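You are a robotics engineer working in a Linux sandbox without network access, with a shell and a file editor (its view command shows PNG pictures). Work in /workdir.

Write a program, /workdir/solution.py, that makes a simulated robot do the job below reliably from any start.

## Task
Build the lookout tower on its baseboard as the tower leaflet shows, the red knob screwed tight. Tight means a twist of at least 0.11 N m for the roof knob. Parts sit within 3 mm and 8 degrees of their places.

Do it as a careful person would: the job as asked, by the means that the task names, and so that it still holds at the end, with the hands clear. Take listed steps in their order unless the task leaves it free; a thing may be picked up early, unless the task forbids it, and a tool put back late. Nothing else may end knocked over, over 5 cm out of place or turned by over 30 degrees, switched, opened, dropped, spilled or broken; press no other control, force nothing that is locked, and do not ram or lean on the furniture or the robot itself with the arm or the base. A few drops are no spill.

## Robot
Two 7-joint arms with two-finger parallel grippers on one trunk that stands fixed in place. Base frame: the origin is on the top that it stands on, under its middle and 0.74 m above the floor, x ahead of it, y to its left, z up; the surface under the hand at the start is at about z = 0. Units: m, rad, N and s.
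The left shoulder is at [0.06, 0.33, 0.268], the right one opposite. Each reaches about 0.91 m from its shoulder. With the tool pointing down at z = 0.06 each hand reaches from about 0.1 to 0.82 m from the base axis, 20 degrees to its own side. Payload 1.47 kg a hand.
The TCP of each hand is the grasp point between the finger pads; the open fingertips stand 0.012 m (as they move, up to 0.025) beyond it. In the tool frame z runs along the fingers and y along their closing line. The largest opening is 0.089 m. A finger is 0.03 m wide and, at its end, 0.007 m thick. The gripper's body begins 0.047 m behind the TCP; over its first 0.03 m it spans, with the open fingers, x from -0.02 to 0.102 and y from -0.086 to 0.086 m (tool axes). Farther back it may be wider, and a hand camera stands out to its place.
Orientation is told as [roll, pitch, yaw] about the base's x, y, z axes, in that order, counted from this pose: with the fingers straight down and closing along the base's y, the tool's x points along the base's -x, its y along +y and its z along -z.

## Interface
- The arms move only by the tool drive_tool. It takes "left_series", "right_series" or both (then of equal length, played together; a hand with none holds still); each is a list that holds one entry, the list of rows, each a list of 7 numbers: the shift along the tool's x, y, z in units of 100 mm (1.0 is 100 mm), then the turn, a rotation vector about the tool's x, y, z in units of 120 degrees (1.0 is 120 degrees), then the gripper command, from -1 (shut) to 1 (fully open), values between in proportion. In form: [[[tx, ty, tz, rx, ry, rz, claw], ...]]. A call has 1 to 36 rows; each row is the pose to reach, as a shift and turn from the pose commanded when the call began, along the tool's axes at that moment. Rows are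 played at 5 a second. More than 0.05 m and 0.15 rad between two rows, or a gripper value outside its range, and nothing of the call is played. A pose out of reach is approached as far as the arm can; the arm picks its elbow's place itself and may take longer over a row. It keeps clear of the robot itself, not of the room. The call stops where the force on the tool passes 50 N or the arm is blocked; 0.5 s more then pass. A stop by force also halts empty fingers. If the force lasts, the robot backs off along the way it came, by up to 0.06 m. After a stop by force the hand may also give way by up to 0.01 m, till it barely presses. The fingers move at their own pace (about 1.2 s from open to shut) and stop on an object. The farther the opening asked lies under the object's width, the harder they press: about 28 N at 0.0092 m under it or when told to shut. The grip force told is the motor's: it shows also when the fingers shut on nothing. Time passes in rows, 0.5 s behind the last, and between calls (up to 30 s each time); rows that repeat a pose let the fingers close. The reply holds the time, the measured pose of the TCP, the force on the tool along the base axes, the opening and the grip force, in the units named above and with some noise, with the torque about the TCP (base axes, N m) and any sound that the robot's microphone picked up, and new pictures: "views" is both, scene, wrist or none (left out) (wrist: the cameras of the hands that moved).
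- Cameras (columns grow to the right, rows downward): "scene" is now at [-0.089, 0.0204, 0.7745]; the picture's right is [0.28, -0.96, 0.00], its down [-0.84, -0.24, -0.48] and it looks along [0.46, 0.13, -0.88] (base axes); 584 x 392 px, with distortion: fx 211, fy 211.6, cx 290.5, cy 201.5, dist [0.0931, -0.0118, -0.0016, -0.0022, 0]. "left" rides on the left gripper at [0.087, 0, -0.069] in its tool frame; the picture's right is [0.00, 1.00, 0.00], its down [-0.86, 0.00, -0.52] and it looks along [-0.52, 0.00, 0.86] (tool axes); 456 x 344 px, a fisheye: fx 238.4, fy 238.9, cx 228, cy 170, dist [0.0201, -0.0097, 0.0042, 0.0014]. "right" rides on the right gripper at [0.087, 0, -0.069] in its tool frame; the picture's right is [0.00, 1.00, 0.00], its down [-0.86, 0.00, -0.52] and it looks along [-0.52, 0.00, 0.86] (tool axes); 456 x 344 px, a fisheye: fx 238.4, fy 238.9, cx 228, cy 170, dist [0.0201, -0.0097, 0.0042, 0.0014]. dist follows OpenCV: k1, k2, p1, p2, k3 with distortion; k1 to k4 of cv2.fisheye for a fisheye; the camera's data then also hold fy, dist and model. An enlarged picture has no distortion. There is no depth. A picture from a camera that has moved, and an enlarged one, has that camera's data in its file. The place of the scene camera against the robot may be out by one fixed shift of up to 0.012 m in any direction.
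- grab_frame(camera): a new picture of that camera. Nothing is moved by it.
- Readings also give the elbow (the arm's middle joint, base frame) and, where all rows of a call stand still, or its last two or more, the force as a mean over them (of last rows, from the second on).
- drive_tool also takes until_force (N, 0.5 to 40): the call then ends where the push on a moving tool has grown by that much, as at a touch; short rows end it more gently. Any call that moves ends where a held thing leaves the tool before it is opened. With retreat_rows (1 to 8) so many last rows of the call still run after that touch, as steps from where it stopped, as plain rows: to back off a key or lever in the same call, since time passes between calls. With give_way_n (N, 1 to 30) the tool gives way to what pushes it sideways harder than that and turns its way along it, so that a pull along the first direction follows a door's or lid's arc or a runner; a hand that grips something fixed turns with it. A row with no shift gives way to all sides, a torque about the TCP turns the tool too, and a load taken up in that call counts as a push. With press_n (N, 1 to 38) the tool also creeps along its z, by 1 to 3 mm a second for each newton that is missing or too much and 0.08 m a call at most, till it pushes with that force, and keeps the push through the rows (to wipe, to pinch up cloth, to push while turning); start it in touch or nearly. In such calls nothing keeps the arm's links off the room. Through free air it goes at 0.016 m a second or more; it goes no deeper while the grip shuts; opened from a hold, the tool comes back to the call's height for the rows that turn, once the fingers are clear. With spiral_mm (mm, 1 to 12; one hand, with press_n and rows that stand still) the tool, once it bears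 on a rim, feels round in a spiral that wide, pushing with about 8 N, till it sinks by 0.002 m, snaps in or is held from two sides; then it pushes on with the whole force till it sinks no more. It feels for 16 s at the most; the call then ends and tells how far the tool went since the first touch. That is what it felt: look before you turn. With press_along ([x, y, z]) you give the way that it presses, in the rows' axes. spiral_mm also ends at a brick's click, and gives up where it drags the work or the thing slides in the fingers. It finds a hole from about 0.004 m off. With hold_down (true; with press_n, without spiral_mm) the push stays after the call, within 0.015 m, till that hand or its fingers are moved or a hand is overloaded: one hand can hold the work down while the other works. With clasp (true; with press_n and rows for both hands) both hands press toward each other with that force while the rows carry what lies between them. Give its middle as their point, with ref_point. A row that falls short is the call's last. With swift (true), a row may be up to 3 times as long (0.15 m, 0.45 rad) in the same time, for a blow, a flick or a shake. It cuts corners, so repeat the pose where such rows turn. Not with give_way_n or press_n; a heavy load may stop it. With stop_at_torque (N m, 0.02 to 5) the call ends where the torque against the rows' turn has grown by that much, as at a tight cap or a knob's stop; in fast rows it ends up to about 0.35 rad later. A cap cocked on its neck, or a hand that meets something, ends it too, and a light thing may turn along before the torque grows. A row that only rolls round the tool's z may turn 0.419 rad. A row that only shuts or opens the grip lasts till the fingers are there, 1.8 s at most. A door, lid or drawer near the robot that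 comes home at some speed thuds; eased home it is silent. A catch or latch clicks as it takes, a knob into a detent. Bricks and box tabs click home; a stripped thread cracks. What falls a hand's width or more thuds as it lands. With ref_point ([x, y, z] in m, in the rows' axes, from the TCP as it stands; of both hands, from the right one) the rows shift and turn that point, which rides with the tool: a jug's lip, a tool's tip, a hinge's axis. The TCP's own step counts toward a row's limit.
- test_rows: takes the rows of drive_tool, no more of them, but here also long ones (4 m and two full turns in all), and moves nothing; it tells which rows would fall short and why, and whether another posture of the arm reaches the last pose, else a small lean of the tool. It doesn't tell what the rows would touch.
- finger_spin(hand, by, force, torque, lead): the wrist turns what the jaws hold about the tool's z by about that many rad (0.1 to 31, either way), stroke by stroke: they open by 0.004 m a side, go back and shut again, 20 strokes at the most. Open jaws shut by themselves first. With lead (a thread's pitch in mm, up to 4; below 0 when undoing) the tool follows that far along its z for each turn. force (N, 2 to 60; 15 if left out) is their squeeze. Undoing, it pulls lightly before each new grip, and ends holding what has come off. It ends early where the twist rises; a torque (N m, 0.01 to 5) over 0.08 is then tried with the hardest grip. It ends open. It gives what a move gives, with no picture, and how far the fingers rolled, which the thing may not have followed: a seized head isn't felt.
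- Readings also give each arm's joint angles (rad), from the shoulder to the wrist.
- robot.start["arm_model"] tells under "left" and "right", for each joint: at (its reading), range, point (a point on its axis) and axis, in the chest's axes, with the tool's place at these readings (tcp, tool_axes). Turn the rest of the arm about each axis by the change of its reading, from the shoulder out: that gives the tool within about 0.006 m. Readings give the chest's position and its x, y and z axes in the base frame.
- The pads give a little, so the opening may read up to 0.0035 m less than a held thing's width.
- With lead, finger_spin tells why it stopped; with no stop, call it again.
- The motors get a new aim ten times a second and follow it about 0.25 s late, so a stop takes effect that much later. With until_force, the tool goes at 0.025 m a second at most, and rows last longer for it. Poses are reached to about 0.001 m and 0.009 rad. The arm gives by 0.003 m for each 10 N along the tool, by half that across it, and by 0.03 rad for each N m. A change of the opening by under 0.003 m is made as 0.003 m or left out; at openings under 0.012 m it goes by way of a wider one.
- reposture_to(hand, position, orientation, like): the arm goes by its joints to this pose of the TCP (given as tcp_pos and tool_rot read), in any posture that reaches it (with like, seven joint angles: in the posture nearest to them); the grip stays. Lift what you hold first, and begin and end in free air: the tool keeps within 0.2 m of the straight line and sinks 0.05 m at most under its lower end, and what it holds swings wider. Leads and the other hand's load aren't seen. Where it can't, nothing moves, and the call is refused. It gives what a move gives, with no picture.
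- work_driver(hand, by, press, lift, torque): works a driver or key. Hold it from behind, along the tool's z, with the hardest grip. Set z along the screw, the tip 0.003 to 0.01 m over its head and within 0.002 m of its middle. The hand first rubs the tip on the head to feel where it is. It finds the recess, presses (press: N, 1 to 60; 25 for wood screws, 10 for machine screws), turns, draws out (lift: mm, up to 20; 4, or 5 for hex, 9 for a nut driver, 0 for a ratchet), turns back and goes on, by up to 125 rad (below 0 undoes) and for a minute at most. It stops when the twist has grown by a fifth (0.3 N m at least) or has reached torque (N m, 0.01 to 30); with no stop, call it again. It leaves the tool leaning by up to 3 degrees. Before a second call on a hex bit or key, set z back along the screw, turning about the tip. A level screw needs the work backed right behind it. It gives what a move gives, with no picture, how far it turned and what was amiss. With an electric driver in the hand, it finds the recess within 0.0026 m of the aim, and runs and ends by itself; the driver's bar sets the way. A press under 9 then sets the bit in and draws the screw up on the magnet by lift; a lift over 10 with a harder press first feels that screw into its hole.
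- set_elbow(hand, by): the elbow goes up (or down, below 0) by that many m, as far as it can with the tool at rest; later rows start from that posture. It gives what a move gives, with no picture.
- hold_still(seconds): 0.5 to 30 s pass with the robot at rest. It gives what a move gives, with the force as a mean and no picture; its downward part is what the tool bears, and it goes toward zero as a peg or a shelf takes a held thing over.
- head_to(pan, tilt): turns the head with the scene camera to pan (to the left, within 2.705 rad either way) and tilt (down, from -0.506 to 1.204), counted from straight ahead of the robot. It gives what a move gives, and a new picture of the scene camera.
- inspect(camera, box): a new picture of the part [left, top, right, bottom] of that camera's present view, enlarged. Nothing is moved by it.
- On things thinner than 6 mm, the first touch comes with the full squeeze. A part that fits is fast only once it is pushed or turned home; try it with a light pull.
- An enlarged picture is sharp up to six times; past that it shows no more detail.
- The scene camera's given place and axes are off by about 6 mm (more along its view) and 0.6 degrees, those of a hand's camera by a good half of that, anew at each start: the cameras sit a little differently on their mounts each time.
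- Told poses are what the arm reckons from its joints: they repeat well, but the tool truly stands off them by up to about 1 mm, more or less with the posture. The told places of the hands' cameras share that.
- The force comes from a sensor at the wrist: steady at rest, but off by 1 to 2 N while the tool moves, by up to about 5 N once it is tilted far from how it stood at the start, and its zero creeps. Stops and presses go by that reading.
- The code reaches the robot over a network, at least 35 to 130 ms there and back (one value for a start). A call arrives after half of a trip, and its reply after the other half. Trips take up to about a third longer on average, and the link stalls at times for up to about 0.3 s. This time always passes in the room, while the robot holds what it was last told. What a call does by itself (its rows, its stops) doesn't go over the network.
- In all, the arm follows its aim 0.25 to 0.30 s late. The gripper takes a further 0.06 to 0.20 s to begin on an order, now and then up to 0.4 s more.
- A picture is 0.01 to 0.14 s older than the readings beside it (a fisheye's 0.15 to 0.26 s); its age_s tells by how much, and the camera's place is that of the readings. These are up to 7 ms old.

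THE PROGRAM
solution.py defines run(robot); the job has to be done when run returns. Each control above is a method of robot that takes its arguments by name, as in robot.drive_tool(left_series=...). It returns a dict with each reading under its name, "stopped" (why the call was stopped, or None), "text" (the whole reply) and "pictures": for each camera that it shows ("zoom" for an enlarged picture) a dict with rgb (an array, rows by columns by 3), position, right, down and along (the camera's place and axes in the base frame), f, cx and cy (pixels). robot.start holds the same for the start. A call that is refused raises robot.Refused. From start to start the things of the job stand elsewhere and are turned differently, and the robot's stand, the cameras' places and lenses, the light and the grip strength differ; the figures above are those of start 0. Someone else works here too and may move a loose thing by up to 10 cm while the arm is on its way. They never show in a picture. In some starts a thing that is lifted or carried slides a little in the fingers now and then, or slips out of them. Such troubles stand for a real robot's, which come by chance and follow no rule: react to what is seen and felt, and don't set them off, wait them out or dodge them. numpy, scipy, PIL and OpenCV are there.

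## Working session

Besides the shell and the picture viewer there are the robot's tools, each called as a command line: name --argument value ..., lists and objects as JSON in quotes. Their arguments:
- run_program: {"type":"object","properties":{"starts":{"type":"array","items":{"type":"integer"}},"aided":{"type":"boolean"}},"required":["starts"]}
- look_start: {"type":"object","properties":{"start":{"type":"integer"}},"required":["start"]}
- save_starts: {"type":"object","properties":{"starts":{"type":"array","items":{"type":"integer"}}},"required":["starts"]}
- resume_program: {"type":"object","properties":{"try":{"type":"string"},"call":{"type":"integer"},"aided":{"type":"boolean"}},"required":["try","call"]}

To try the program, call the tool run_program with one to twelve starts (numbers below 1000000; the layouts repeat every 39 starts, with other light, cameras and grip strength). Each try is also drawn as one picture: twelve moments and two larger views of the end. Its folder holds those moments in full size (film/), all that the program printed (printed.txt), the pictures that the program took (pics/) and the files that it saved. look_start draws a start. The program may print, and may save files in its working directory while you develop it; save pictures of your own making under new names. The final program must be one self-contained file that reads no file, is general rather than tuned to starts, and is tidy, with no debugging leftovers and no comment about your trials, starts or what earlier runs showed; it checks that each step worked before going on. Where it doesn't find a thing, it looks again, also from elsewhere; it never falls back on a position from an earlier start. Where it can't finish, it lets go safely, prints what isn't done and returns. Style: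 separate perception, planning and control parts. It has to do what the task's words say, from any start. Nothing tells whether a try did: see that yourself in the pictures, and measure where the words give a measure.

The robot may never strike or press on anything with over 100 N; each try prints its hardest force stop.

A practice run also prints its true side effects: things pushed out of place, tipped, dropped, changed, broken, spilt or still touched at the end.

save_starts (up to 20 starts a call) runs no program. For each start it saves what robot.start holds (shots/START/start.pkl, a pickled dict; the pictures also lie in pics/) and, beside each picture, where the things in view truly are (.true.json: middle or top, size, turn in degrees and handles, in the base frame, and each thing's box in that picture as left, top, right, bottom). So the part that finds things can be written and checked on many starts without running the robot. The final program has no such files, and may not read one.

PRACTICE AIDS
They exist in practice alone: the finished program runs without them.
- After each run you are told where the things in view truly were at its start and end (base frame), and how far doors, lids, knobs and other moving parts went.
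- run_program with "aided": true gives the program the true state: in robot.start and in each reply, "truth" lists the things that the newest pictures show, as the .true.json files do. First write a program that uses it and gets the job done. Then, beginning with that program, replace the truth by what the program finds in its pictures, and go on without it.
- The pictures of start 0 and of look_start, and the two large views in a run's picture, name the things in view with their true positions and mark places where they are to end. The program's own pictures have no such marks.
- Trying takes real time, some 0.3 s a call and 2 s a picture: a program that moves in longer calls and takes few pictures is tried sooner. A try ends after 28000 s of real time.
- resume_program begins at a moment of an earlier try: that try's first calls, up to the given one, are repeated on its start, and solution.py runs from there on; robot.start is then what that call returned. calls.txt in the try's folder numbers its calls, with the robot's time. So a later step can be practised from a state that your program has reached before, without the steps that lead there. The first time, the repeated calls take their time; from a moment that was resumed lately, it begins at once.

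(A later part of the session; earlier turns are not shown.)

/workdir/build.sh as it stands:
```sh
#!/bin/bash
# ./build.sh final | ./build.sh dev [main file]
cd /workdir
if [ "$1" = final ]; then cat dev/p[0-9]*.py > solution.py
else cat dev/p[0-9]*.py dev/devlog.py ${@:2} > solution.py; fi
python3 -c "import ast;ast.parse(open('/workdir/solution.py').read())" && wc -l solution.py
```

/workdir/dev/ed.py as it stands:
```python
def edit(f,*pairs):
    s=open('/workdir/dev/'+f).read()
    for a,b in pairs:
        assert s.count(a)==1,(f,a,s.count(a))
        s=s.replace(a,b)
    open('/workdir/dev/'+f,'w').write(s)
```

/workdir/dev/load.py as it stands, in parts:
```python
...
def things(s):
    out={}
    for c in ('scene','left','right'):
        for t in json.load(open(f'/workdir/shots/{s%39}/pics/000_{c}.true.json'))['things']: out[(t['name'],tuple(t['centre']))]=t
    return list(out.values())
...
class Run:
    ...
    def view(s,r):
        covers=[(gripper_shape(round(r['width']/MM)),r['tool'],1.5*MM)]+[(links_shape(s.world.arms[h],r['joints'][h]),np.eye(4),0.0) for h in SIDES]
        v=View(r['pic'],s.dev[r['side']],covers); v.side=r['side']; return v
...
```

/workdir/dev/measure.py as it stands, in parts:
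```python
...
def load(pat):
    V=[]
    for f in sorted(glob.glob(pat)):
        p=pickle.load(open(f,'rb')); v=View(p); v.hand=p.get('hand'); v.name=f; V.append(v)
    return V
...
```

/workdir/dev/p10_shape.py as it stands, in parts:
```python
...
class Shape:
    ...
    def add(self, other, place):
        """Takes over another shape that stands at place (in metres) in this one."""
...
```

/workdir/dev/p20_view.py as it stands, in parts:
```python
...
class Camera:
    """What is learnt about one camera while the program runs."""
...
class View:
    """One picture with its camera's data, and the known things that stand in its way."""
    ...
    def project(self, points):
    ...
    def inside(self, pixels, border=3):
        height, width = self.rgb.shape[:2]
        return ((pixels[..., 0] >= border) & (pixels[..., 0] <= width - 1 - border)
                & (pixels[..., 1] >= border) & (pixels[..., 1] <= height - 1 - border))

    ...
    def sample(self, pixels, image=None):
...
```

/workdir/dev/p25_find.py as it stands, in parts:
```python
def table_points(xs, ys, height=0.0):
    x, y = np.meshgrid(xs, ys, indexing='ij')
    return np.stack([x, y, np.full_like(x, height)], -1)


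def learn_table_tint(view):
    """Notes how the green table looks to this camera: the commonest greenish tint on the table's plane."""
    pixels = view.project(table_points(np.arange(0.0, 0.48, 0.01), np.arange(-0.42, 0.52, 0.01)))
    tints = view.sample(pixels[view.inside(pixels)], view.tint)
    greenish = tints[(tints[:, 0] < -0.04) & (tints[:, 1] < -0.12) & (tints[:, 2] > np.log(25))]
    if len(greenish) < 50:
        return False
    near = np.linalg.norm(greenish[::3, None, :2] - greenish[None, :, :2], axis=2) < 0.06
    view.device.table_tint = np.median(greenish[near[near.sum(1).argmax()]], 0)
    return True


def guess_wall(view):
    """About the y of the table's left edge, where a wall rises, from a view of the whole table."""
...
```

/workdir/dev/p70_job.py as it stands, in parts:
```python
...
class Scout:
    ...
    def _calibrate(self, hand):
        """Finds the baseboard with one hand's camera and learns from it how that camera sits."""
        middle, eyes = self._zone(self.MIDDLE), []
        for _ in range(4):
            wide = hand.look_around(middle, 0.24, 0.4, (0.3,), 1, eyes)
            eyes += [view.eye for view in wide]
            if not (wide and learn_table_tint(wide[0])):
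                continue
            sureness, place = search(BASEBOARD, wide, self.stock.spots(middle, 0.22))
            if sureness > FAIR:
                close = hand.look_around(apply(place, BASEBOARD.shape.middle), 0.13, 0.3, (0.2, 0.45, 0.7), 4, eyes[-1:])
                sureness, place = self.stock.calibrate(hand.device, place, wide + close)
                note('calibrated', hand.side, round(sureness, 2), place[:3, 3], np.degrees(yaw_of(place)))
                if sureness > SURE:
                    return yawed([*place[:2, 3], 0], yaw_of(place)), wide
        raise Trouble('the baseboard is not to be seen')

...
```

```bash
cd /workdir; ls runs | tr '\n' ' '; echo; ls shots | wc -l; cat > dev/t_tint.py <<'E'
exec(open('/workdir/dev/load.py').read())
np.set_printoptions(precision=2,suppress=True,linewidth=200)
def clusters(view):
    pixels = view.project(table_points(np.arange(0.0, 0.48, 0.01), np.arange(-0.42, 0.52, 0.01)))
    t = view.sample(pixels[view.inside(pixels)], view.tint)
    t=t[t[:,2]>np.log(25)]
    n=len(t); out=[]
    while len(t)>10 and len(out)<5:
        near = np.linalg.norm(t[::3, None, :2] - t[None, :, :2], axis=2) < 0.06
        m=near[near.sum(1).argmax()]
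        c=np.median(t[m],0); out.append((m.sum()/n,c))
        t=t[np.linalg.norm(t[:,:2]-c[:2],axis=1)>0.1]
    return out
seen=set()
for p in sorted(glob.glob('/workdir/runs/0*_start*'),reverse=True):
    s=p.split('start')[1]
    if s in seen or not os.path.exists(p+'/v000.pkl') or not os.path.exists(p+'/start.pkl'): continue
    seen.add(s)
    st=pickle.load(open(p+'/start.pkl','rb'))
    vs=[('s',View(st['pictures']['scene'],Camera()))]
    got=set()
    for f in sorted(glob.glob(p+'/v0[01]*.pkl')):
        r=pickle.load(open(f,'rb'))
        if r['side'] not in got: got.add(r['side']); vs.append((r['side'][0],View(r['pic'],Camera())))
    for k,v in vs:
        ok=learn_table_tint(v)
        print(s,k,ok and v.device.table_tint,'|',' '.join(f'{a:.2f}{c}' for a,c in clusters(v)[:4]))
E
python3 dev/t_tint.py
```

```text
003_start0 004_start0 005_start8 006_start38 007_start38 008_start0 008_start11 009_start1 009_start10 009_start12 009_start13 009_start14 009_start16 009_start17 009_start21 009_start29 009_start30 009_start34 009_start9 010_start38 011_start38 012_start38 013_start2 013_start20 013_start5 013_start8 014_start8 015_start8 016_start2 016_start20 016_start5 016_start8 017_start0 017_start1 017_start10 017_start12 017_start14 017_start17 017_start21 017_start30 017_start34 017_start8 018_start30 019_start11 019_start12 019_start13 019_start17 019_start25 019_start3 019_start30 019_start32 019_start33 019_start37 019_start7 019_start9 020_start30 021_start30 022_start15 022_start16 022_start18 022_start19 022_start22 022_start26 022_start29 022_start30 022_start32 022_start35 022_start4 022_start6 
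39
6 s [-0.08 -0.29  4.45] | 0.31[-0.08 -0.29  4.44] 0.19[ 0.22 -0.35  4.59] 0.14[ 0.09 -0.08  4.84] 0.02[-0.1  -0.4   4.14]
6 r [-0.31 -0.18  4.23] | 0.47[-0.31 -0.18  4.23] 0.20[ 0.02 -0.2   4.57] 0.11[-0.08 -0.03  4.6 ] 0.04[ 0.26 -0.69  4.39]
6 l [-0.19 -0.26  4.31] | 0.50[-0.19 -0.26  4.32] 0.17[ 0.14 -0.3   4.57] 0.12[ 0.03 -0.11  4.72] 0.03[ 0.35 -0.72  4.57]
4 s [-0.11 -0.32  4.45] | 0.36[-0.11 -0.32  4.45] 0.16[ 0.17 -0.37  4.68] 0.15[ 0.04 -0.11  4.87] 0.03[ 0.24 -0.48  4.11]
4 r [-0.07 -0.38  4.52] | 0.54[-0.07 -0.38  4.51] 0.15[ 0.2  -0.4   4.86] 0.11[ 0.12 -0.22  4.74] 0.03[ 0.43 -0.89  4.54]
4 l [-0.15 -0.32  4.66] | 0.52[-0.15 -0.32  4.66] 0.12[ 0.04 -0.17  4.87] 0.10[ 0.14 -0.35  5.  ] 0.03[ 0.31 -0.75  4.92]
35 s [-0.23 -0.22  4.49] | 0.36[-0.23 -0.22  4.49] 0.18[ 0.06 -0.26  4.71] 0.17[-0.07 -0.02  4.87] 0.04[-0.29 -0.32  3.85]
35 r [-0.13 -0.31  4.63] | 0.54[-0.13 -0.31  4.63] 0.21[ 0.14 -0.33  5.02] 0.12[ 0.06 -0.16  4.85] 0.02[ 0.38 -0.81  4.61]
35 l [-0.14 -0.27  4.55] | 0.50[-0.14 -0.27  4.55] 0.15[ 0.13 -0.3   4.91] 0.12[ 0.04 -0.12  4.8 ] 0.04[-0.2  -0.37  4.1 ]
32 s [-0.17 -0.21  4.6 ] | 0.39[-0.17 -0.21  4.6 ] 0.19[-0.01 -0.03  4.96] 0.18[ 0.12 -0.26  4.85] 0.03[-0.21 -0.31  3.84]
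32 r [-0.19 -0.21  4.53] | 0.58[-0.19 -0.21  4.53] 0.16[ 0.11 -0.25  4.9 ] 0.11[ 0.01 -0.06  4.72] 0.04[ 0.33 -0.67  4.65]
32 l [-0.19 -0.22  4.61] | 0.57[-0.19 -0.22  4.61] 0.14[ 0.12 -0.26  4.89] 0.12[ 0.   -0.07  4.81] 0.03[ 0.29 -0.63  4.87]
30 s [-0.19 -0.23  4.72] | 0.41[-0.19 -0.23  4.72] 0.18[-0.04 -0.03  4.98] 0.11[ 0.08 -0.26  4.99] 0.03[-0.24 -0.32  4.21]
30 r [-0.18 -0.23  4.64] | 0.56[-0.18 -0.23  4.64] 0.17[ 0.1  -0.26  4.98] 0.10[ 0.01 -0.08  4.91] 0.03[-0.25 -0.33  4.05]
30 l [-0.2  -0.23  4.59] | 0.58[-0.2  -0.23  4.59] 0.15[ 0.08 -0.27  4.93] 0.10[-0.01 -0.07  5.02] 0.03[-0.29 -0.32  3.97]
29 s [-0.1  -0.27  4.76] | 0.36[-0.1  -0.27  4.76] 0.16[ 0.04 -0.09  5.04] 0.15[ 0.13 -0.3   4.98] 0.06[-0.13 -0.39  4.06]
29 r [-0.1  -0.3   4.67] | 0.51[-0.1  -0.3   4.67] 0.18[ 0.14 -0.33  4.95] 0.12[ 0.07 -0.16  4.87] 0.03[ 0.3  -0.72  4.8 ]
29 l [-0.09 -0.28  4.73] | 0.53[-0.09 -0.28  4.73] 0.14[ 0.14 -0.3   5.02] 0.13[ 0.07 -0.14  4.87] 0.03[ 0.27 -0.63  4.98]
26 s [-0.12 -0.31  4.68] | 0.42[-0.12 -0.31  4.68] 0.17[ 0.03 -0.1   5.06] 0.16[ 0.16 -0.36  4.79] 0.04[-0.16 -0.42  3.99]
26 r [-0.15 -0.3   4.47] | 0.62[-0.15 -0.3   4.47] 0.14[ 0.13 -0.34  4.84] 0.11[ 0.03 -0.14  4.73] 0.03[ 0.3  -0.72  4.71]
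26 l [-0.16 -0.28  4.6 ] | 0.60[-0.16 -0.28  4.6 ] 0.12[ 0.11 -0.32  4.91] 0.12[ 0.02 -0.13  4.71] 0.02[ 0.28 -0.7   4.8 ]
22 s [-0.15 -0.24  4.8 ] | 0.37[-0.15 -0.24  4.8 ] 0.20[ 0.11 -0.29  4.93] 0.18[-0.   -0.07  5.1 ] 0.02[-0.18 -0.35  4.24]
22 r [-0.15 -0.25  4.81] | 0.53[-0.15 -0.25  4.81] 0.18[ 0.1  -0.25  5.18] 0.11[ 0.03 -0.11  5.07] 0.04[ 0.29 -0.67  4.89]
22 l [-0.16 -0.23  4.9 ] | 0.54[-0.16 -0.23  4.9 ] 0.15[ 0.09 -0.25  5.18] 0.12[ 0.01 -0.1   4.98] 0.04[ 0.24 -0.59  5.09]
19 s [-0.07 -0.31  4.56] | 0.36[-0.07 -0.31  4.56] 0.14[ 0.06 -0.13  4.79] 0.13[ 0.18 -0.35  4.78] 0.05[-0.09 -0.43  3.98]
19 r [-0.09 -0.32  4.59] | 0.55[-0.09 -0.32  4.59] 0.18[ 0.16 -0.35  4.96] 0.12[ 0.09 -0.16  4.82] 0.02[ 0.4  -0.83  4.59]
19 l [-0.06 -0.37  4.58] | 0.50[-0.05 -0.36  4.59] 0.14[ 0.2  -0.38  4.96] 0.11[ 0.12 -0.2   4.9 ] 0.03[-0.09 -0.47  4.18]
18 s [-0.11 -0.27  4.52] | 0.37[-0.11 -0.27  4.53] 0.22[ 0.04 -0.07  4.79] 0.14[ 0.15 -0.3   4.89] 0.02[-0.16 -0.37  4.12]
18 r [-0.13 -0.27  4.52] | 0.55[-0.13 -0.27  4.52] 0.20[ 0.14 -0.3   4.88] 0.12[ 0.05 -0.11  4.79] 0.02[-0.69 -0.62  3.93]
18 l [-0.17 -0.24  4.7 ] | 0.57[-0.17 -0.24  4.7 ] 0.14[ 0.1  -0.27  5.07] 0.13[ 0.01 -0.1   4.94] 0.02[-0.7  -0.58  4.29]
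16 s [-0.08 -0.45  4.23] | 0.39[-0.08 -0.45  4.23] 0.15[ 0.08 -0.19  4.61] 0.12[ 0.21 -0.43  4.63] 0.05[ 0.27 -0.55  4.04]
16 r [-0.06 -0.42  4.42] | 0.51[-0.05 -0.41  4.42] 0.17[ 0.22 -0.41  4.83] 0.11[ 0.13 -0.22  4.73] 0.01[ 0.04 -0.31  3.7 ]
16 l [-0.09 -0.43  4.32] | 0.51[-0.09 -0.42  4.34] 0.13[ 0.21 -0.42  4.69] 0.11[ 0.1  -0.21  4.79] 0.03[ 0.03 -0.32  4.16]
15 s [-0.12 -0.34  4.54] | 0.34[-0.12 -0.34  4.54] 0.14[ 0.02 -0.15  4.77] 0.10[ 0.16 -0.38  4.85] 0.06[-0.16 -0.45  4.  ]
15 r [-0.4  -0.91  3.9 ] | 0.50[ 0.12 -0.5   4.43] 0.19[ 0.39 -0.51  4.84] 0.11[ 0.31 -0.33  4.73] 0.01[ 0.1  -0.62  3.92]
9 s [-0.15 -0.27  4.6 ] | 0.31[-0.15 -0.27  4.6 ] 0.17[ 0.13 -0.31  4.84] 0.14[ 0.   -0.07  4.97] 0.09[-0.2  -0.39  3.98]
9 r [-0.13 -0.28  4.63] | 0.47[-0.13 -0.28  4.62] 0.25[ 0.14 -0.3   5.04] 0.12[ 0.05 -0.13  4.87] 0.04[ 0.37 -0.75  4.7 ]
9 l [-0.21 -0.28  4.42] | 0.44[-0.21 -0.28  4.42] 0.16[ 0.09 -0.3   4.85] 0.11[-0.01 -0.11  4.65] 0.03[ 0.28 -0.72  4.7 ]
7 s [-0.12 -0.31  4.57] | 0.37[-0.12 -0.31  4.57] 0.15[ 0.01 -0.08  5.03] 0.15[ 0.13 -0.35  4.84] 0.08[-0.14 -0.43  4.03]
7 r [-0.08 -0.33  4.64] | 0.55[-0.08 -0.33  4.64] 0.16[ 0.18 -0.36  4.97] 0.13[ 0.1  -0.17  4.87] 0.01[ 0.42 -0.85  4.59]
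7 l [-0.06 -0.35  4.61] | 0.54[-0.06 -0.34  4.62] 0.13[ 0.18 -0.37  4.96] 0.13[ 0.1  -0.19  4.88] 0.02[ 0.33 -0.72  4.88]
37 s [-0.11 -0.27  4.75] | 0.34[-0.11 -0.27  4.75] 0.20[ 0.16 -0.32  4.9 ] 0.17[ 0.03 -0.07  5.11] 0.05[-0.15 -0.38  4.22]
37 r [-0.18 -0.25  4.68] | 0.49[-0.18 -0.25  4.68] 0.22[ 0.08 -0.28  5.08] 0.12[ 0.01 -0.1   4.88] 0.02[-0.64 -0.51  4.41]
37 l [-0.12 -0.29  4.65] | 0.49[-0.12 -0.29  4.65] 0.18[ 0.16 -0.33  4.95] 0.11[ 0.06 -0.14  4.96] 0.02[-0.18 -0.38  4.13]
33 s [-0.18 -0.14  4.46] | 0.41[-0.16 -0.12  4.78] 0.27[-0.01  0.07  4.84] 0.11[ 0.09 -0.14  5.06] 0.02[ 0.27 -0.5   4.92]
33 r [-0.19 -0.14  4.77] | 0.55[-0.19 -0.14  4.78] 0.23[ 0.07 -0.17  5.1 ] 0.13[-0.01 -0.01  4.94] 0.01[ 0.29 -0.57  4.76]
33 l [-0.19 -0.16  4.79] | 0.59[-0.19 -0.16  4.79] 0.16[ 0.08 -0.18  5.1 ] 0.14[-0.01 -0.03  4.91] 0.02[ 0.22 -0.51  5.04]
3 s [-0.15 -0.27  4.6 ] | 0.40[-0.15 -0.27  4.6 ] 0.16[ 0.   -0.06  5.  ] 0.15[ 0.13 -0.31  4.87] 0.02[ 0.21 -0.43  4.35]
3 r [-0.08 -0.32  4.58] | 0.54[-0.08 -0.32  4.58] 0.19[ 0.19 -0.36  4.94] 0.12[ 0.1  -0.17  4.87] 0.02[ 0.4  -0.79  4.63]
3 l [-0.16 -0.25  4.57] | 0.54[-0.16 -0.25  4.57] 0.13[ 0.11 -0.28  4.92] 0.12[ 0.03 -0.11  4.68] 0.04[-0.22 -0.34  4.09]
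25 s [-0.19 -0.23  4.56] | 0.35[-0.19 -0.23  4.55] 0.25[-0.02 -0.02  4.71] 0.11[ 0.1  -0.27  4.92] 0.04[-0.22 -0.34  4.1 ]
25 r [-0.19 -0.23  4.35] | 0.52[-0.19 -0.23  4.35] 0.19[ 0.12 -0.26  4.64] 0.13[ 0.01 -0.06  4.58] 0.04[ 0.34 -0.73  4.45]
25 l [-0.19 -0.23  4.61] | 0.55[-0.19 -0.23  4.61] 0.13[ 0.1  -0.25  4.84] 0.13[-0.   -0.08  4.69] 0.03[ 0.26 -0.62  4.91]
17 s [-0.14 -0.21  4.51] | 0.31[-0.14 -0.21  4.51] 0.18[ 0.14 -0.26  4.7 ] 0.17[ 0.02 -0.02  4.77] 0.07[-0.21 -0.3   3.92]
17 r [-0.14 -0.19  4.63] | 0.51[-0.14 -0.19  4.63] 0.19[ 0.12 -0.21  5.01] 0.12[ 0.04 -0.05  4.85] 0.04[ 0.33 -0.61  4.76]
17 l [-0.13 -0.17  4.57] | 0.49[-0.13 -0.18  4.55] 0.15[ 0.14 -0.21  4.93] 0.12[ 0.06 -0.02  4.94] 0.04[ 0.3  -0.55  4.93]
13 s [-0.12 -0.26  4.6 ] | 0.36[-0.12 -0.26  4.6 ] 0.18[ 0.03 -0.06  4.98] 0.16[ 0.17 -0.31  4.78] 0.02[-0.15 -0.37  3.96]
13 r [-0.14 -0.24  4.65] | 0.51[-0.14 -0.24  4.65] 0.18[ 0.12 -0.27  4.95] 0.12[ 0.04 -0.1   4.86] 0.02[ 0.32 -0.69  4.68]
13 l [-0.11 -0.26  4.77] | 0.53[-0.11 -0.26  4.77] 0.15[ 0.14 -0.29  5.02] 0.13[ 0.05 -0.12  4.98] 0.03[ 0.27 -0.62  5.02]
12 s [-0.16 -0.22  4.66] | 0.35[-0.16 -0.22  4.66] 0.21[ 0.13 -0.27  4.86] 0.18[ 0.   -0.04  4.96] 0.02[ 0.29 -0.62  4.82]
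12 r [-0.15 -0.22  4.52] | 0.55[-0.15 -0.22  4.52] 0.20[ 0.13 -0.25  4.9 ] 0.12[ 0.04 -0.08  4.72] 0.02[ 0.36 -0.69  4.56]
12 l [-0.19 -0.21  4.57] | 0.52[-0.19 -0.21  4.57] 0.14[ 0.1  -0.24  4.91] 0.11[-0.   -0.06  4.95] 0.03[-0.26 -0.29  4.03]
11 s [-0.12 -0.38  4.48] | 0.33[-0.12 -0.38  4.48] 0.13[ 0.04 -0.19  4.67] 0.12[ 0.14 -0.4   4.85] 0.05[ 0.21 -0.53  4.22]
11 r [-0.08 -0.37  4.58] | 0.51[-0.08 -0.37  4.58] 0.14[ 0.18 -0.39  4.96] 0.11[ 0.1  -0.2   4.86] 0.02[ 0.24 -0.5   4.43]
11 l [-0.07 -0.41  4.4 ] | 0.47[-0.07 -0.4   4.42] 0.11[ 0.11 -0.21  4.77] 0.10[ 0.2  -0.4   4.85] 0.04[-0.11 -0.5   3.86]
8 s [-0.13 -0.26  4.51] | 0.35[-0.13 -0.26  4.51] 0.19[ 0.16 -0.31  4.72] 0.18[ 0.02 -0.08  4.91] 0.03[-0.17 -0.37  3.92]
8 r [-0.15 -0.28  4.58] | 0.51[-0.15 -0.28  4.58] 0.19[ 0.12 -0.31  4.95] 0.11[ 0.04 -0.13  4.79] 0.04[ 0.35 -0.76  4.61]
8 l [-0.12 -0.25  4.58] | 0.50[-0.12 -0.25  4.58] 0.16[ 0.16 -0.28  4.96] 0.11[ 0.07 -0.1   4.87] 0.03[ 0.34 -0.68  4.82]
34 s [-0.21 -0.21  4.69] | 0.38[-0.21 -0.21  4.69] 0.29[-0.04 -0.03  4.85] 0.10[ 0.07 -0.24  4.99] 0.04[-0.28 -0.3   3.98]
34 r [-0.24 -0.19  4.67] | 0.65[-0.24 -0.19  4.67] 0.13[ 0.05 -0.22  5.02] 0.12[-0.05 -0.05  4.93] 0.01[-0.45 -0.25  4.74]
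34 l [-0.23 -0.2   4.62] | 0.63[-0.23 -0.2   4.62] 0.14[-0.04 -0.06  4.78] 0.11[ 0.05 -0.22  4.94] 0.02[-0.32 -0.29  4.03]
21 s [-0.12 -0.28  4.7 ] | 0.40[-0.12 -0.28  4.7 ] 0.19[ 0.04 -0.08  5.09] 0.18[ 0.15 -0.32  4.92] 0.04[-0.17 -0.39  3.97]
21 r [-0.15 -0.29  4.6 ] | 0.57[-0.15 -0.29  4.6 ] 0.18[ 0.14 -0.33  4.82] 0.14[ 0.04 -0.14  4.89] 0.01[-0.21 -0.38  4.13]
21 l [-0.14 -0.27  4.74] | 0.56[-0.14 -0.27  4.74] 0.16[ 0.13 -0.3   4.94] 0.13[ 0.04 -0.13  5.02] 0.02[-0.2  -0.37  4.23]
14 s [-0.15 -0.25  4.69] | 0.42[-0.15 -0.25  4.69] 0.18[-0.   -0.07  5.01] 0.17[ 0.11 -0.29  4.92] 0.02[ 0.27 -0.64  4.89]
14 r [-0.14 -0.26  4.67] | 0.53[-0.14 -0.26  4.67] 0.17[ 0.12 -0.29  5.1 ] 0.11[ 0.05 -0.12  4.84] 0.03[ 0.37 -0.76  4.65]
14 l [-0.17 -0.27  4.55] | 0.55[-0.17 -0.27  4.55] 0.12[ 0.02 -0.13  4.61] 0.12[ 0.12 -0.31  4.83] 0.03[-0.22 -0.36  4.09]
10 s [-0.2  -0.25  4.39] | 0.39[-0.2  -0.26  4.37] 0.27[-0.02 -0.04  4.67] 0.12[ 0.09 -0.28  4.82] 0.02[ 0.36 -0.81  4.16]
10 r [-0.17 -0.28  4.37] | 0.47[-0.18 -0.29  4.36] 0.23[ 0.15 -0.3   4.81] 0.13[ 0.04 -0.11  4.64] 0.01[-0.74 -0.63  3.93]
10 l [-0.16 -0.28  4.42] | 0.50[-0.16 -0.28  4.41] 0.17[ 0.15 -0.31  4.72] 0.12[ 0.04 -0.13  4.48] 0.02[-0.22 -0.37  3.97]
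1 s [-0.13 -0.26  4.7 ] | 0.35[-0.13 -0.26  4.7 ] 0.16[ 0.14 -0.3   4.94] 0.15[ 0.02 -0.07  5.15] 0.04[-0.15 -0.38  4.24]
1 r [-0.12 -0.29  4.46] | 0.52[-0.12 -0.29  4.46] 0.21[ 0.16 -0.31  4.83] 0.11[ 0.07 -0.14  4.67] 0.03[ 0.38 -0.78  4.56]
1 l [-0.11 -0.32  4.48] | 0.50[-0.11 -0.32  4.48] 0.17[ 0.17 -0.34  4.83] 0.11[ 0.07 -0.15  4.87] 0.03[-0.16 -0.41  3.86]
0 s [-0.11 -0.31  4.63] | 0.37[-0.11 -0.31  4.63] 0.23[ 0.03 -0.11  4.78] 0.10[ 0.12 -0.33  4.91] 0.08[-0.15 -0.43  4.  ]
0 r [-0.08 -0.37  4.66] | 0.58[-0.08 -0.37  4.66] 0.18[ 0.17 -0.39  5.01] 0.12[ 0.1  -0.22  4.9 ] 0.01[-0.56 -0.68  4.37]
0 l [-0.06 -0.49  4.06] | 0.58[-0.01 -0.36  4.66] 0.15[ 0.22 -0.38  4.97] 0.13[ 0.15 -0.22  4.76] 0.03[-0.05 -0.49  4.06]
5 s [-0.12 -0.3   4.7 ] | 0.33[-0.12 -0.3   4.7 ] 0.17[ 0.14 -0.35  4.93] 0.16[ 0.02 -0.11  4.98] 0.07[-0.17 -0.42  4.13]
5 r [-0.13 -0.31  4.54] | 0.51[-0.13 -0.31  4.54] 0.21[ 0.12 -0.32  4.91] 0.11[ 0.05 -0.17  4.74] 0.04[ 0.3  -0.74  4.7 ]
5 l [-0.15 -0.33  4.35] | 0.48[-0.15 -0.33  4.36] 0.14[ 0.12 -0.34  4.76] 0.10[ 0.03 -0.13  4.89] 0.09[-0.22 -0.44  3.7 ]
20 s [-0.15 -0.28  4.76] | 0.38[-0.15 -0.28  4.76] 0.19[ 0.01 -0.07  5.16] 0.18[ 0.11 -0.31  4.98] 0.03[-0.2  -0.39  4.17]
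20 r [-0.15 -0.28  4.77] | 0.58[-0.15 -0.28  4.77] 0.17[ 0.11 -0.3   5.11] 0.12[ 0.03 -0.14  4.96] 0.01[ 0.3  -0.73  4.79]
20 l [-0.16 -0.25  4.77] | 0.61[-0.16 -0.25  4.77] 0.12[ 0.02 -0.09  5.14] 0.10[ 0.11 -0.28  5.06] 0.02[ 0.26 -0.62  4.85]
2 s [-0.19 -0.28  4.46] | 0.40[-0.19 -0.28  4.45] 0.15[-0.02 -0.07  4.72] 0.11[ 0.12 -0.32  4.63] 0.02[ 0.19 -0.42  4.02]
2 r [-0.15 -0.27  4.64] | 0.58[-0.15 -0.27  4.64] 0.15[ 0.12 -0.29  4.94] 0.11[ 0.03 -0.11  4.94] 0.02[ 0.19 -0.4   4.38]
2 l [-0.16 -0.27  4.77] | 0.59[-0.16 -0.27  4.77] 0.12[ 0.01 -0.1   5.19] 0.08[ 0.1  -0.29  5.17] 0.03[-0.23 -0.36  4.29]
38 s [-0.12 -0.3   4.69] | 0.37[-0.12 -0.3   4.68] 0.15[ 0.12 -0.33  4.98] 0.14[ 0.02 -0.11  5.02] 0.05[-0.15 -0.41  4.08]
38 r [-0.14 -0.3   4.61] | 0.55[-0.14 -0.3   4.6 ] 0.13[ 0.1  -0.31  5.01] 0.10[ 0.03 -0.15  4.8 ] 0.03[ 0.32 -0.77  4.67]
38 l [-0.1  -0.33  4.64] | 0.54[-0.1  -0.33  4.64] 0.13[ 0.07 -0.18  4.8 ] 0.12[ 0.14 -0.34  5.02] 0.03[ 0.28 -0.69  4.94]
```

```bash
cd /workdir/dev; cat ed.py; python3 - <<'E'
from ed import edit
edit('p25_find.py',('''    """Notes how the green table looks to this camera: the commonest greenish tint on the table's plane."""
    pixels = view.project(table_points(np.arange(0.0, 0.48, 0.01), np.arange(-0.42, 0.52, 0.01)))
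    tints = view.sample(pixels[view.inside(pixels)], view.tint)
    greenish = tints[(tints[:, 0] < -0.04) & (tints[:, 1] < -0.12) & (tints[:, 2] > np.log(25))]
    if len(greenish) < 50:
        return False
    near = np.linalg.norm(greenish[::3, None, :2] - greenish[None, :, :2], axis=2) < 0.06
    view.device.table_tint = np.median(greenish[near[near.sum(1).argmax()]], 0)
    return True
''','''    """Notes how the green table looks to this camera: the least red of the common tints on the table's plane."""
    pixels = view.project(table_points(np.arange(0.0, 0.48, 0.01), np.arange(-0.42, 0.52, 0.01)))
    tints = view.sample(pixels[view.inside(pixels)], view.tint)
    trials = tints[::3]
    near = np.linalg.norm(trials[:, None, :2] - tints[:, :2], axis=2) < 0.06
    counts = near.sum(1) * (trials[:, 2] > np.log(25))
    least_red = trials[counts >= 0.6 * counts.max(), 0].min()
    view.device.table_tint = np.median(tints[near[np.argmax(counts * (trials[:, 0] < least_red + 0.1))]], 0)
'''))
edit('p70_job.py',('''            if not (wide and learn_table_tint(wide[0])):
                continue
''','''            if not wide:
                continue
            learn_table_tint(wide[0])
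'''))
E
cd ..; sed -i 's/ok=learn_table_tint(v)/ok=learn_table_tint(v) or True/' dev/t_tint.py; python3 dev/t_tint.py | awk '{print}' | cut -c1-75 | python3 -c "
import sys,re
for l in sys.stdin:
    n=[float(x) for x in re.findall(r'-?\d+\.\d*',l)]
    if abs(n[0]-n[4])>0.02 or abs(n[1]-n[5])>0.02 or abs(n[2]-n[6])>0.06: print(l,end='')
"; cat > dev/t_wall.py <<'E'
exec(open('/workdir/dev/load.py').read())
out=[]
for s in range(39):
    st=pickle.load(open(f'/workdir/shots/{s}/start.pkl','rb'))
    v=View(st['pictures']['scene'],Camera()); learn_table_tint(v); w=guess_wall(v)
    T={t['name']:t for t in things(s)}
    out.append((s,round(w,3),np.round(v.device.table_tint,2).tolist(),[round(w-T[k]['centre'][1],3) for k in T if 'leaflet' in k]))
for o in out: print(*o)
E
python3 dev/t_wall.py
```

```text
def edit(f,*pairs):
    s=open('/workdir/dev/'+f).read()
    for a,b in pairs:
        assert s.count(a)==1,(f,a,s.count(a))
        s=s.replace(a,b)
    open('/workdir/dev/'+f,'w').write(s)
0 0.766 [-0.10999999940395355, -0.3100000023841858, 4.630000114440918] [np.float64(0.841)]
1 0.65 [-0.12999999523162842, -0.25999999046325684, 4.699999809265137] [np.float64(0.825), np.float64(0.365)]
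2 0.534 [-0.1899999976158142, -0.2800000011920929, 4.460000038146973] [np.float64(0.349), np.float64(0.809)]
3 0.646 [-0.15000000596046448, -0.27000001072883606, 4.599999904632568] [np.float64(0.361), np.float64(0.809)]
4 0.646 [-0.10999999940395355, -0.3199999928474426, 4.449999809265137] [np.float64(0.361), np.float64(0.827)]
5 0.57 [-0.11999999731779099, -0.30000001192092896, 4.699999809265137] [np.float64(0.855), np.float64(0.385)]
6 0.654 [-0.07999999821186066, -0.28999999165534973, 4.449999809265137] [np.float64(0.86), np.float64(0.369)]
7 0.73 [-0.11999999731779099, -0.3100000023841858, 4.570000171661377] [np.float64(0.805), np.float64(0.345)]
8 0.626 [-0.12999999523162842, -0.25999999046325684, 4.510000228881836] [np.float64(0.801), np.float64(0.341)]
9 0.546 [-0.15000000596046448, -0.27000001072883606, 4.599999904632568] [np.float64(0.821), np.float64(0.361)]
10 0.758 [-0.20000000298023224, -0.25, 4.380000114440918] [np.float64(0.833)]
11 0.538 [-0.11999999731779099, -0.3799999952316284, 4.480000019073486] [np.float64(0.353), np.float64(0.817)]
12 0.638 [-0.1599999964237213, -0.2199999988079071, 4.659999847412109] [np.float64(0.823), np.float64(0.353)]
13 0.714 [-0.11999999731779099, -0.25999999046325684, 4.599999904632568] [np.float64(0.832), np.float64(0.379)]
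14 0.678 [-0.15000000596046448, -0.25, 4.690000057220459] [np.float64(0.393), np.float64(0.842)]
15 0.55 [-0.11999999731779099, -0.3400000035762787, 4.539999961853027] [np.float64(0.365), np.float64(0.849)]
16 0.542 [-0.07999999821186066, -0.46000000834465027, 4.230000019073486] [np.float64(0.357), np.float64(0.817)]
17 0.554 [-0.14000000059604645, -0.20999999344348907, 4.510000228881836] [np.float64(0.813), np.float64(0.369)]
18 0.69 [-0.10999999940395355, -0.27000001072883606, 4.53000020980835] [np.float64(0.827)]
19 0.654 [-0.07000000029802322, -0.3100000023841858, 4.559999942779541] [np.float64(0.838), np.float64(0.369)]
20 0.698 [-0.15000000596046448, -0.2800000011920929, 4.760000228881836] [np.float64(0.823), np.float64(0.363)]
21 0.762 [-0.11999999731779099, -0.2800000011920929, 4.699999809265137] [np.float64(0.838), np.float64(0.377)]
22 0.65 [-0.15000000596046448, -0.23999999463558197, 4.800000190734863] [np.float64(0.855), np.float64(0.365)]
23 0.758 [-0.1599999964237213, -0.20999999344348907, 4.610000133514404] [np.float64(0.833)]
24 0.666 [-0.18000000715255737, -0.27000001072883606, 4.639999866485596] [np.float64(0.381), np.float64(0.846)]
25 0.754 [-0.1899999976158142, -0.2199999988079071, 4.559999942779541] [np.float64(0.829)]
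26 0.694 [-0.11999999731779099, -0.3100000023841858, 4.679999828338623] [np.float64(0.359), np.float64(0.9)]
27 0.642 [-0.12999999523162842, -0.25999999046325684, 4.75] [np.float64(0.838), np.float64(0.357)]
28 0.714 [-0.11999999731779099, -0.28999999165534973, 4.639999866485596] [np.float64(0.839)]
29 0.742 [-0.10000000149011612, -0.27000001072883606, 4.760000228881836] [np.float64(0.806), np.float64(0.357)]
30 0.566 [-0.1899999976158142, -0.23000000417232513, 4.71999979019165] []
31 0.554 [-0.15000000596046448, -0.25999999046325684, 4.5] []
32 0.67 [-0.17000000178813934, -0.20999999344348907, 4.599999904632568] [np.float64(0.845), np.float64(0.385)]
33 0.75 [-0.1599999964237213, -0.11999999731779099, 4.78000020980835] [np.float64(0.82)]
34 0.75 [-0.20999999344348907, -0.20999999344348907, 4.690000057220459] [np.float64(0.851)]
35 0.654 [-0.23000000417232513, -0.2199999988079071, 4.489999771118164] [np.float64(0.82), np.float64(0.369)]
36 0.662 [-0.11999999731779099, -0.3100000023841858, 4.710000038146973] [np.float64(0.837), np.float64(0.377)]
37 0.654 [-0.10999999940395355, -0.27000001072883606, 4.75] [np.float64(0.844), np.float64(0.369)]
38 0.674 [-0.11999999731779099, -0.30000001192092896, 4.679999828338623] [np.float64(0.339), np.float64(0.799)]
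```

```bash
cd /workdir; ./build.sh dev
```

```text
2671 solution.py
```

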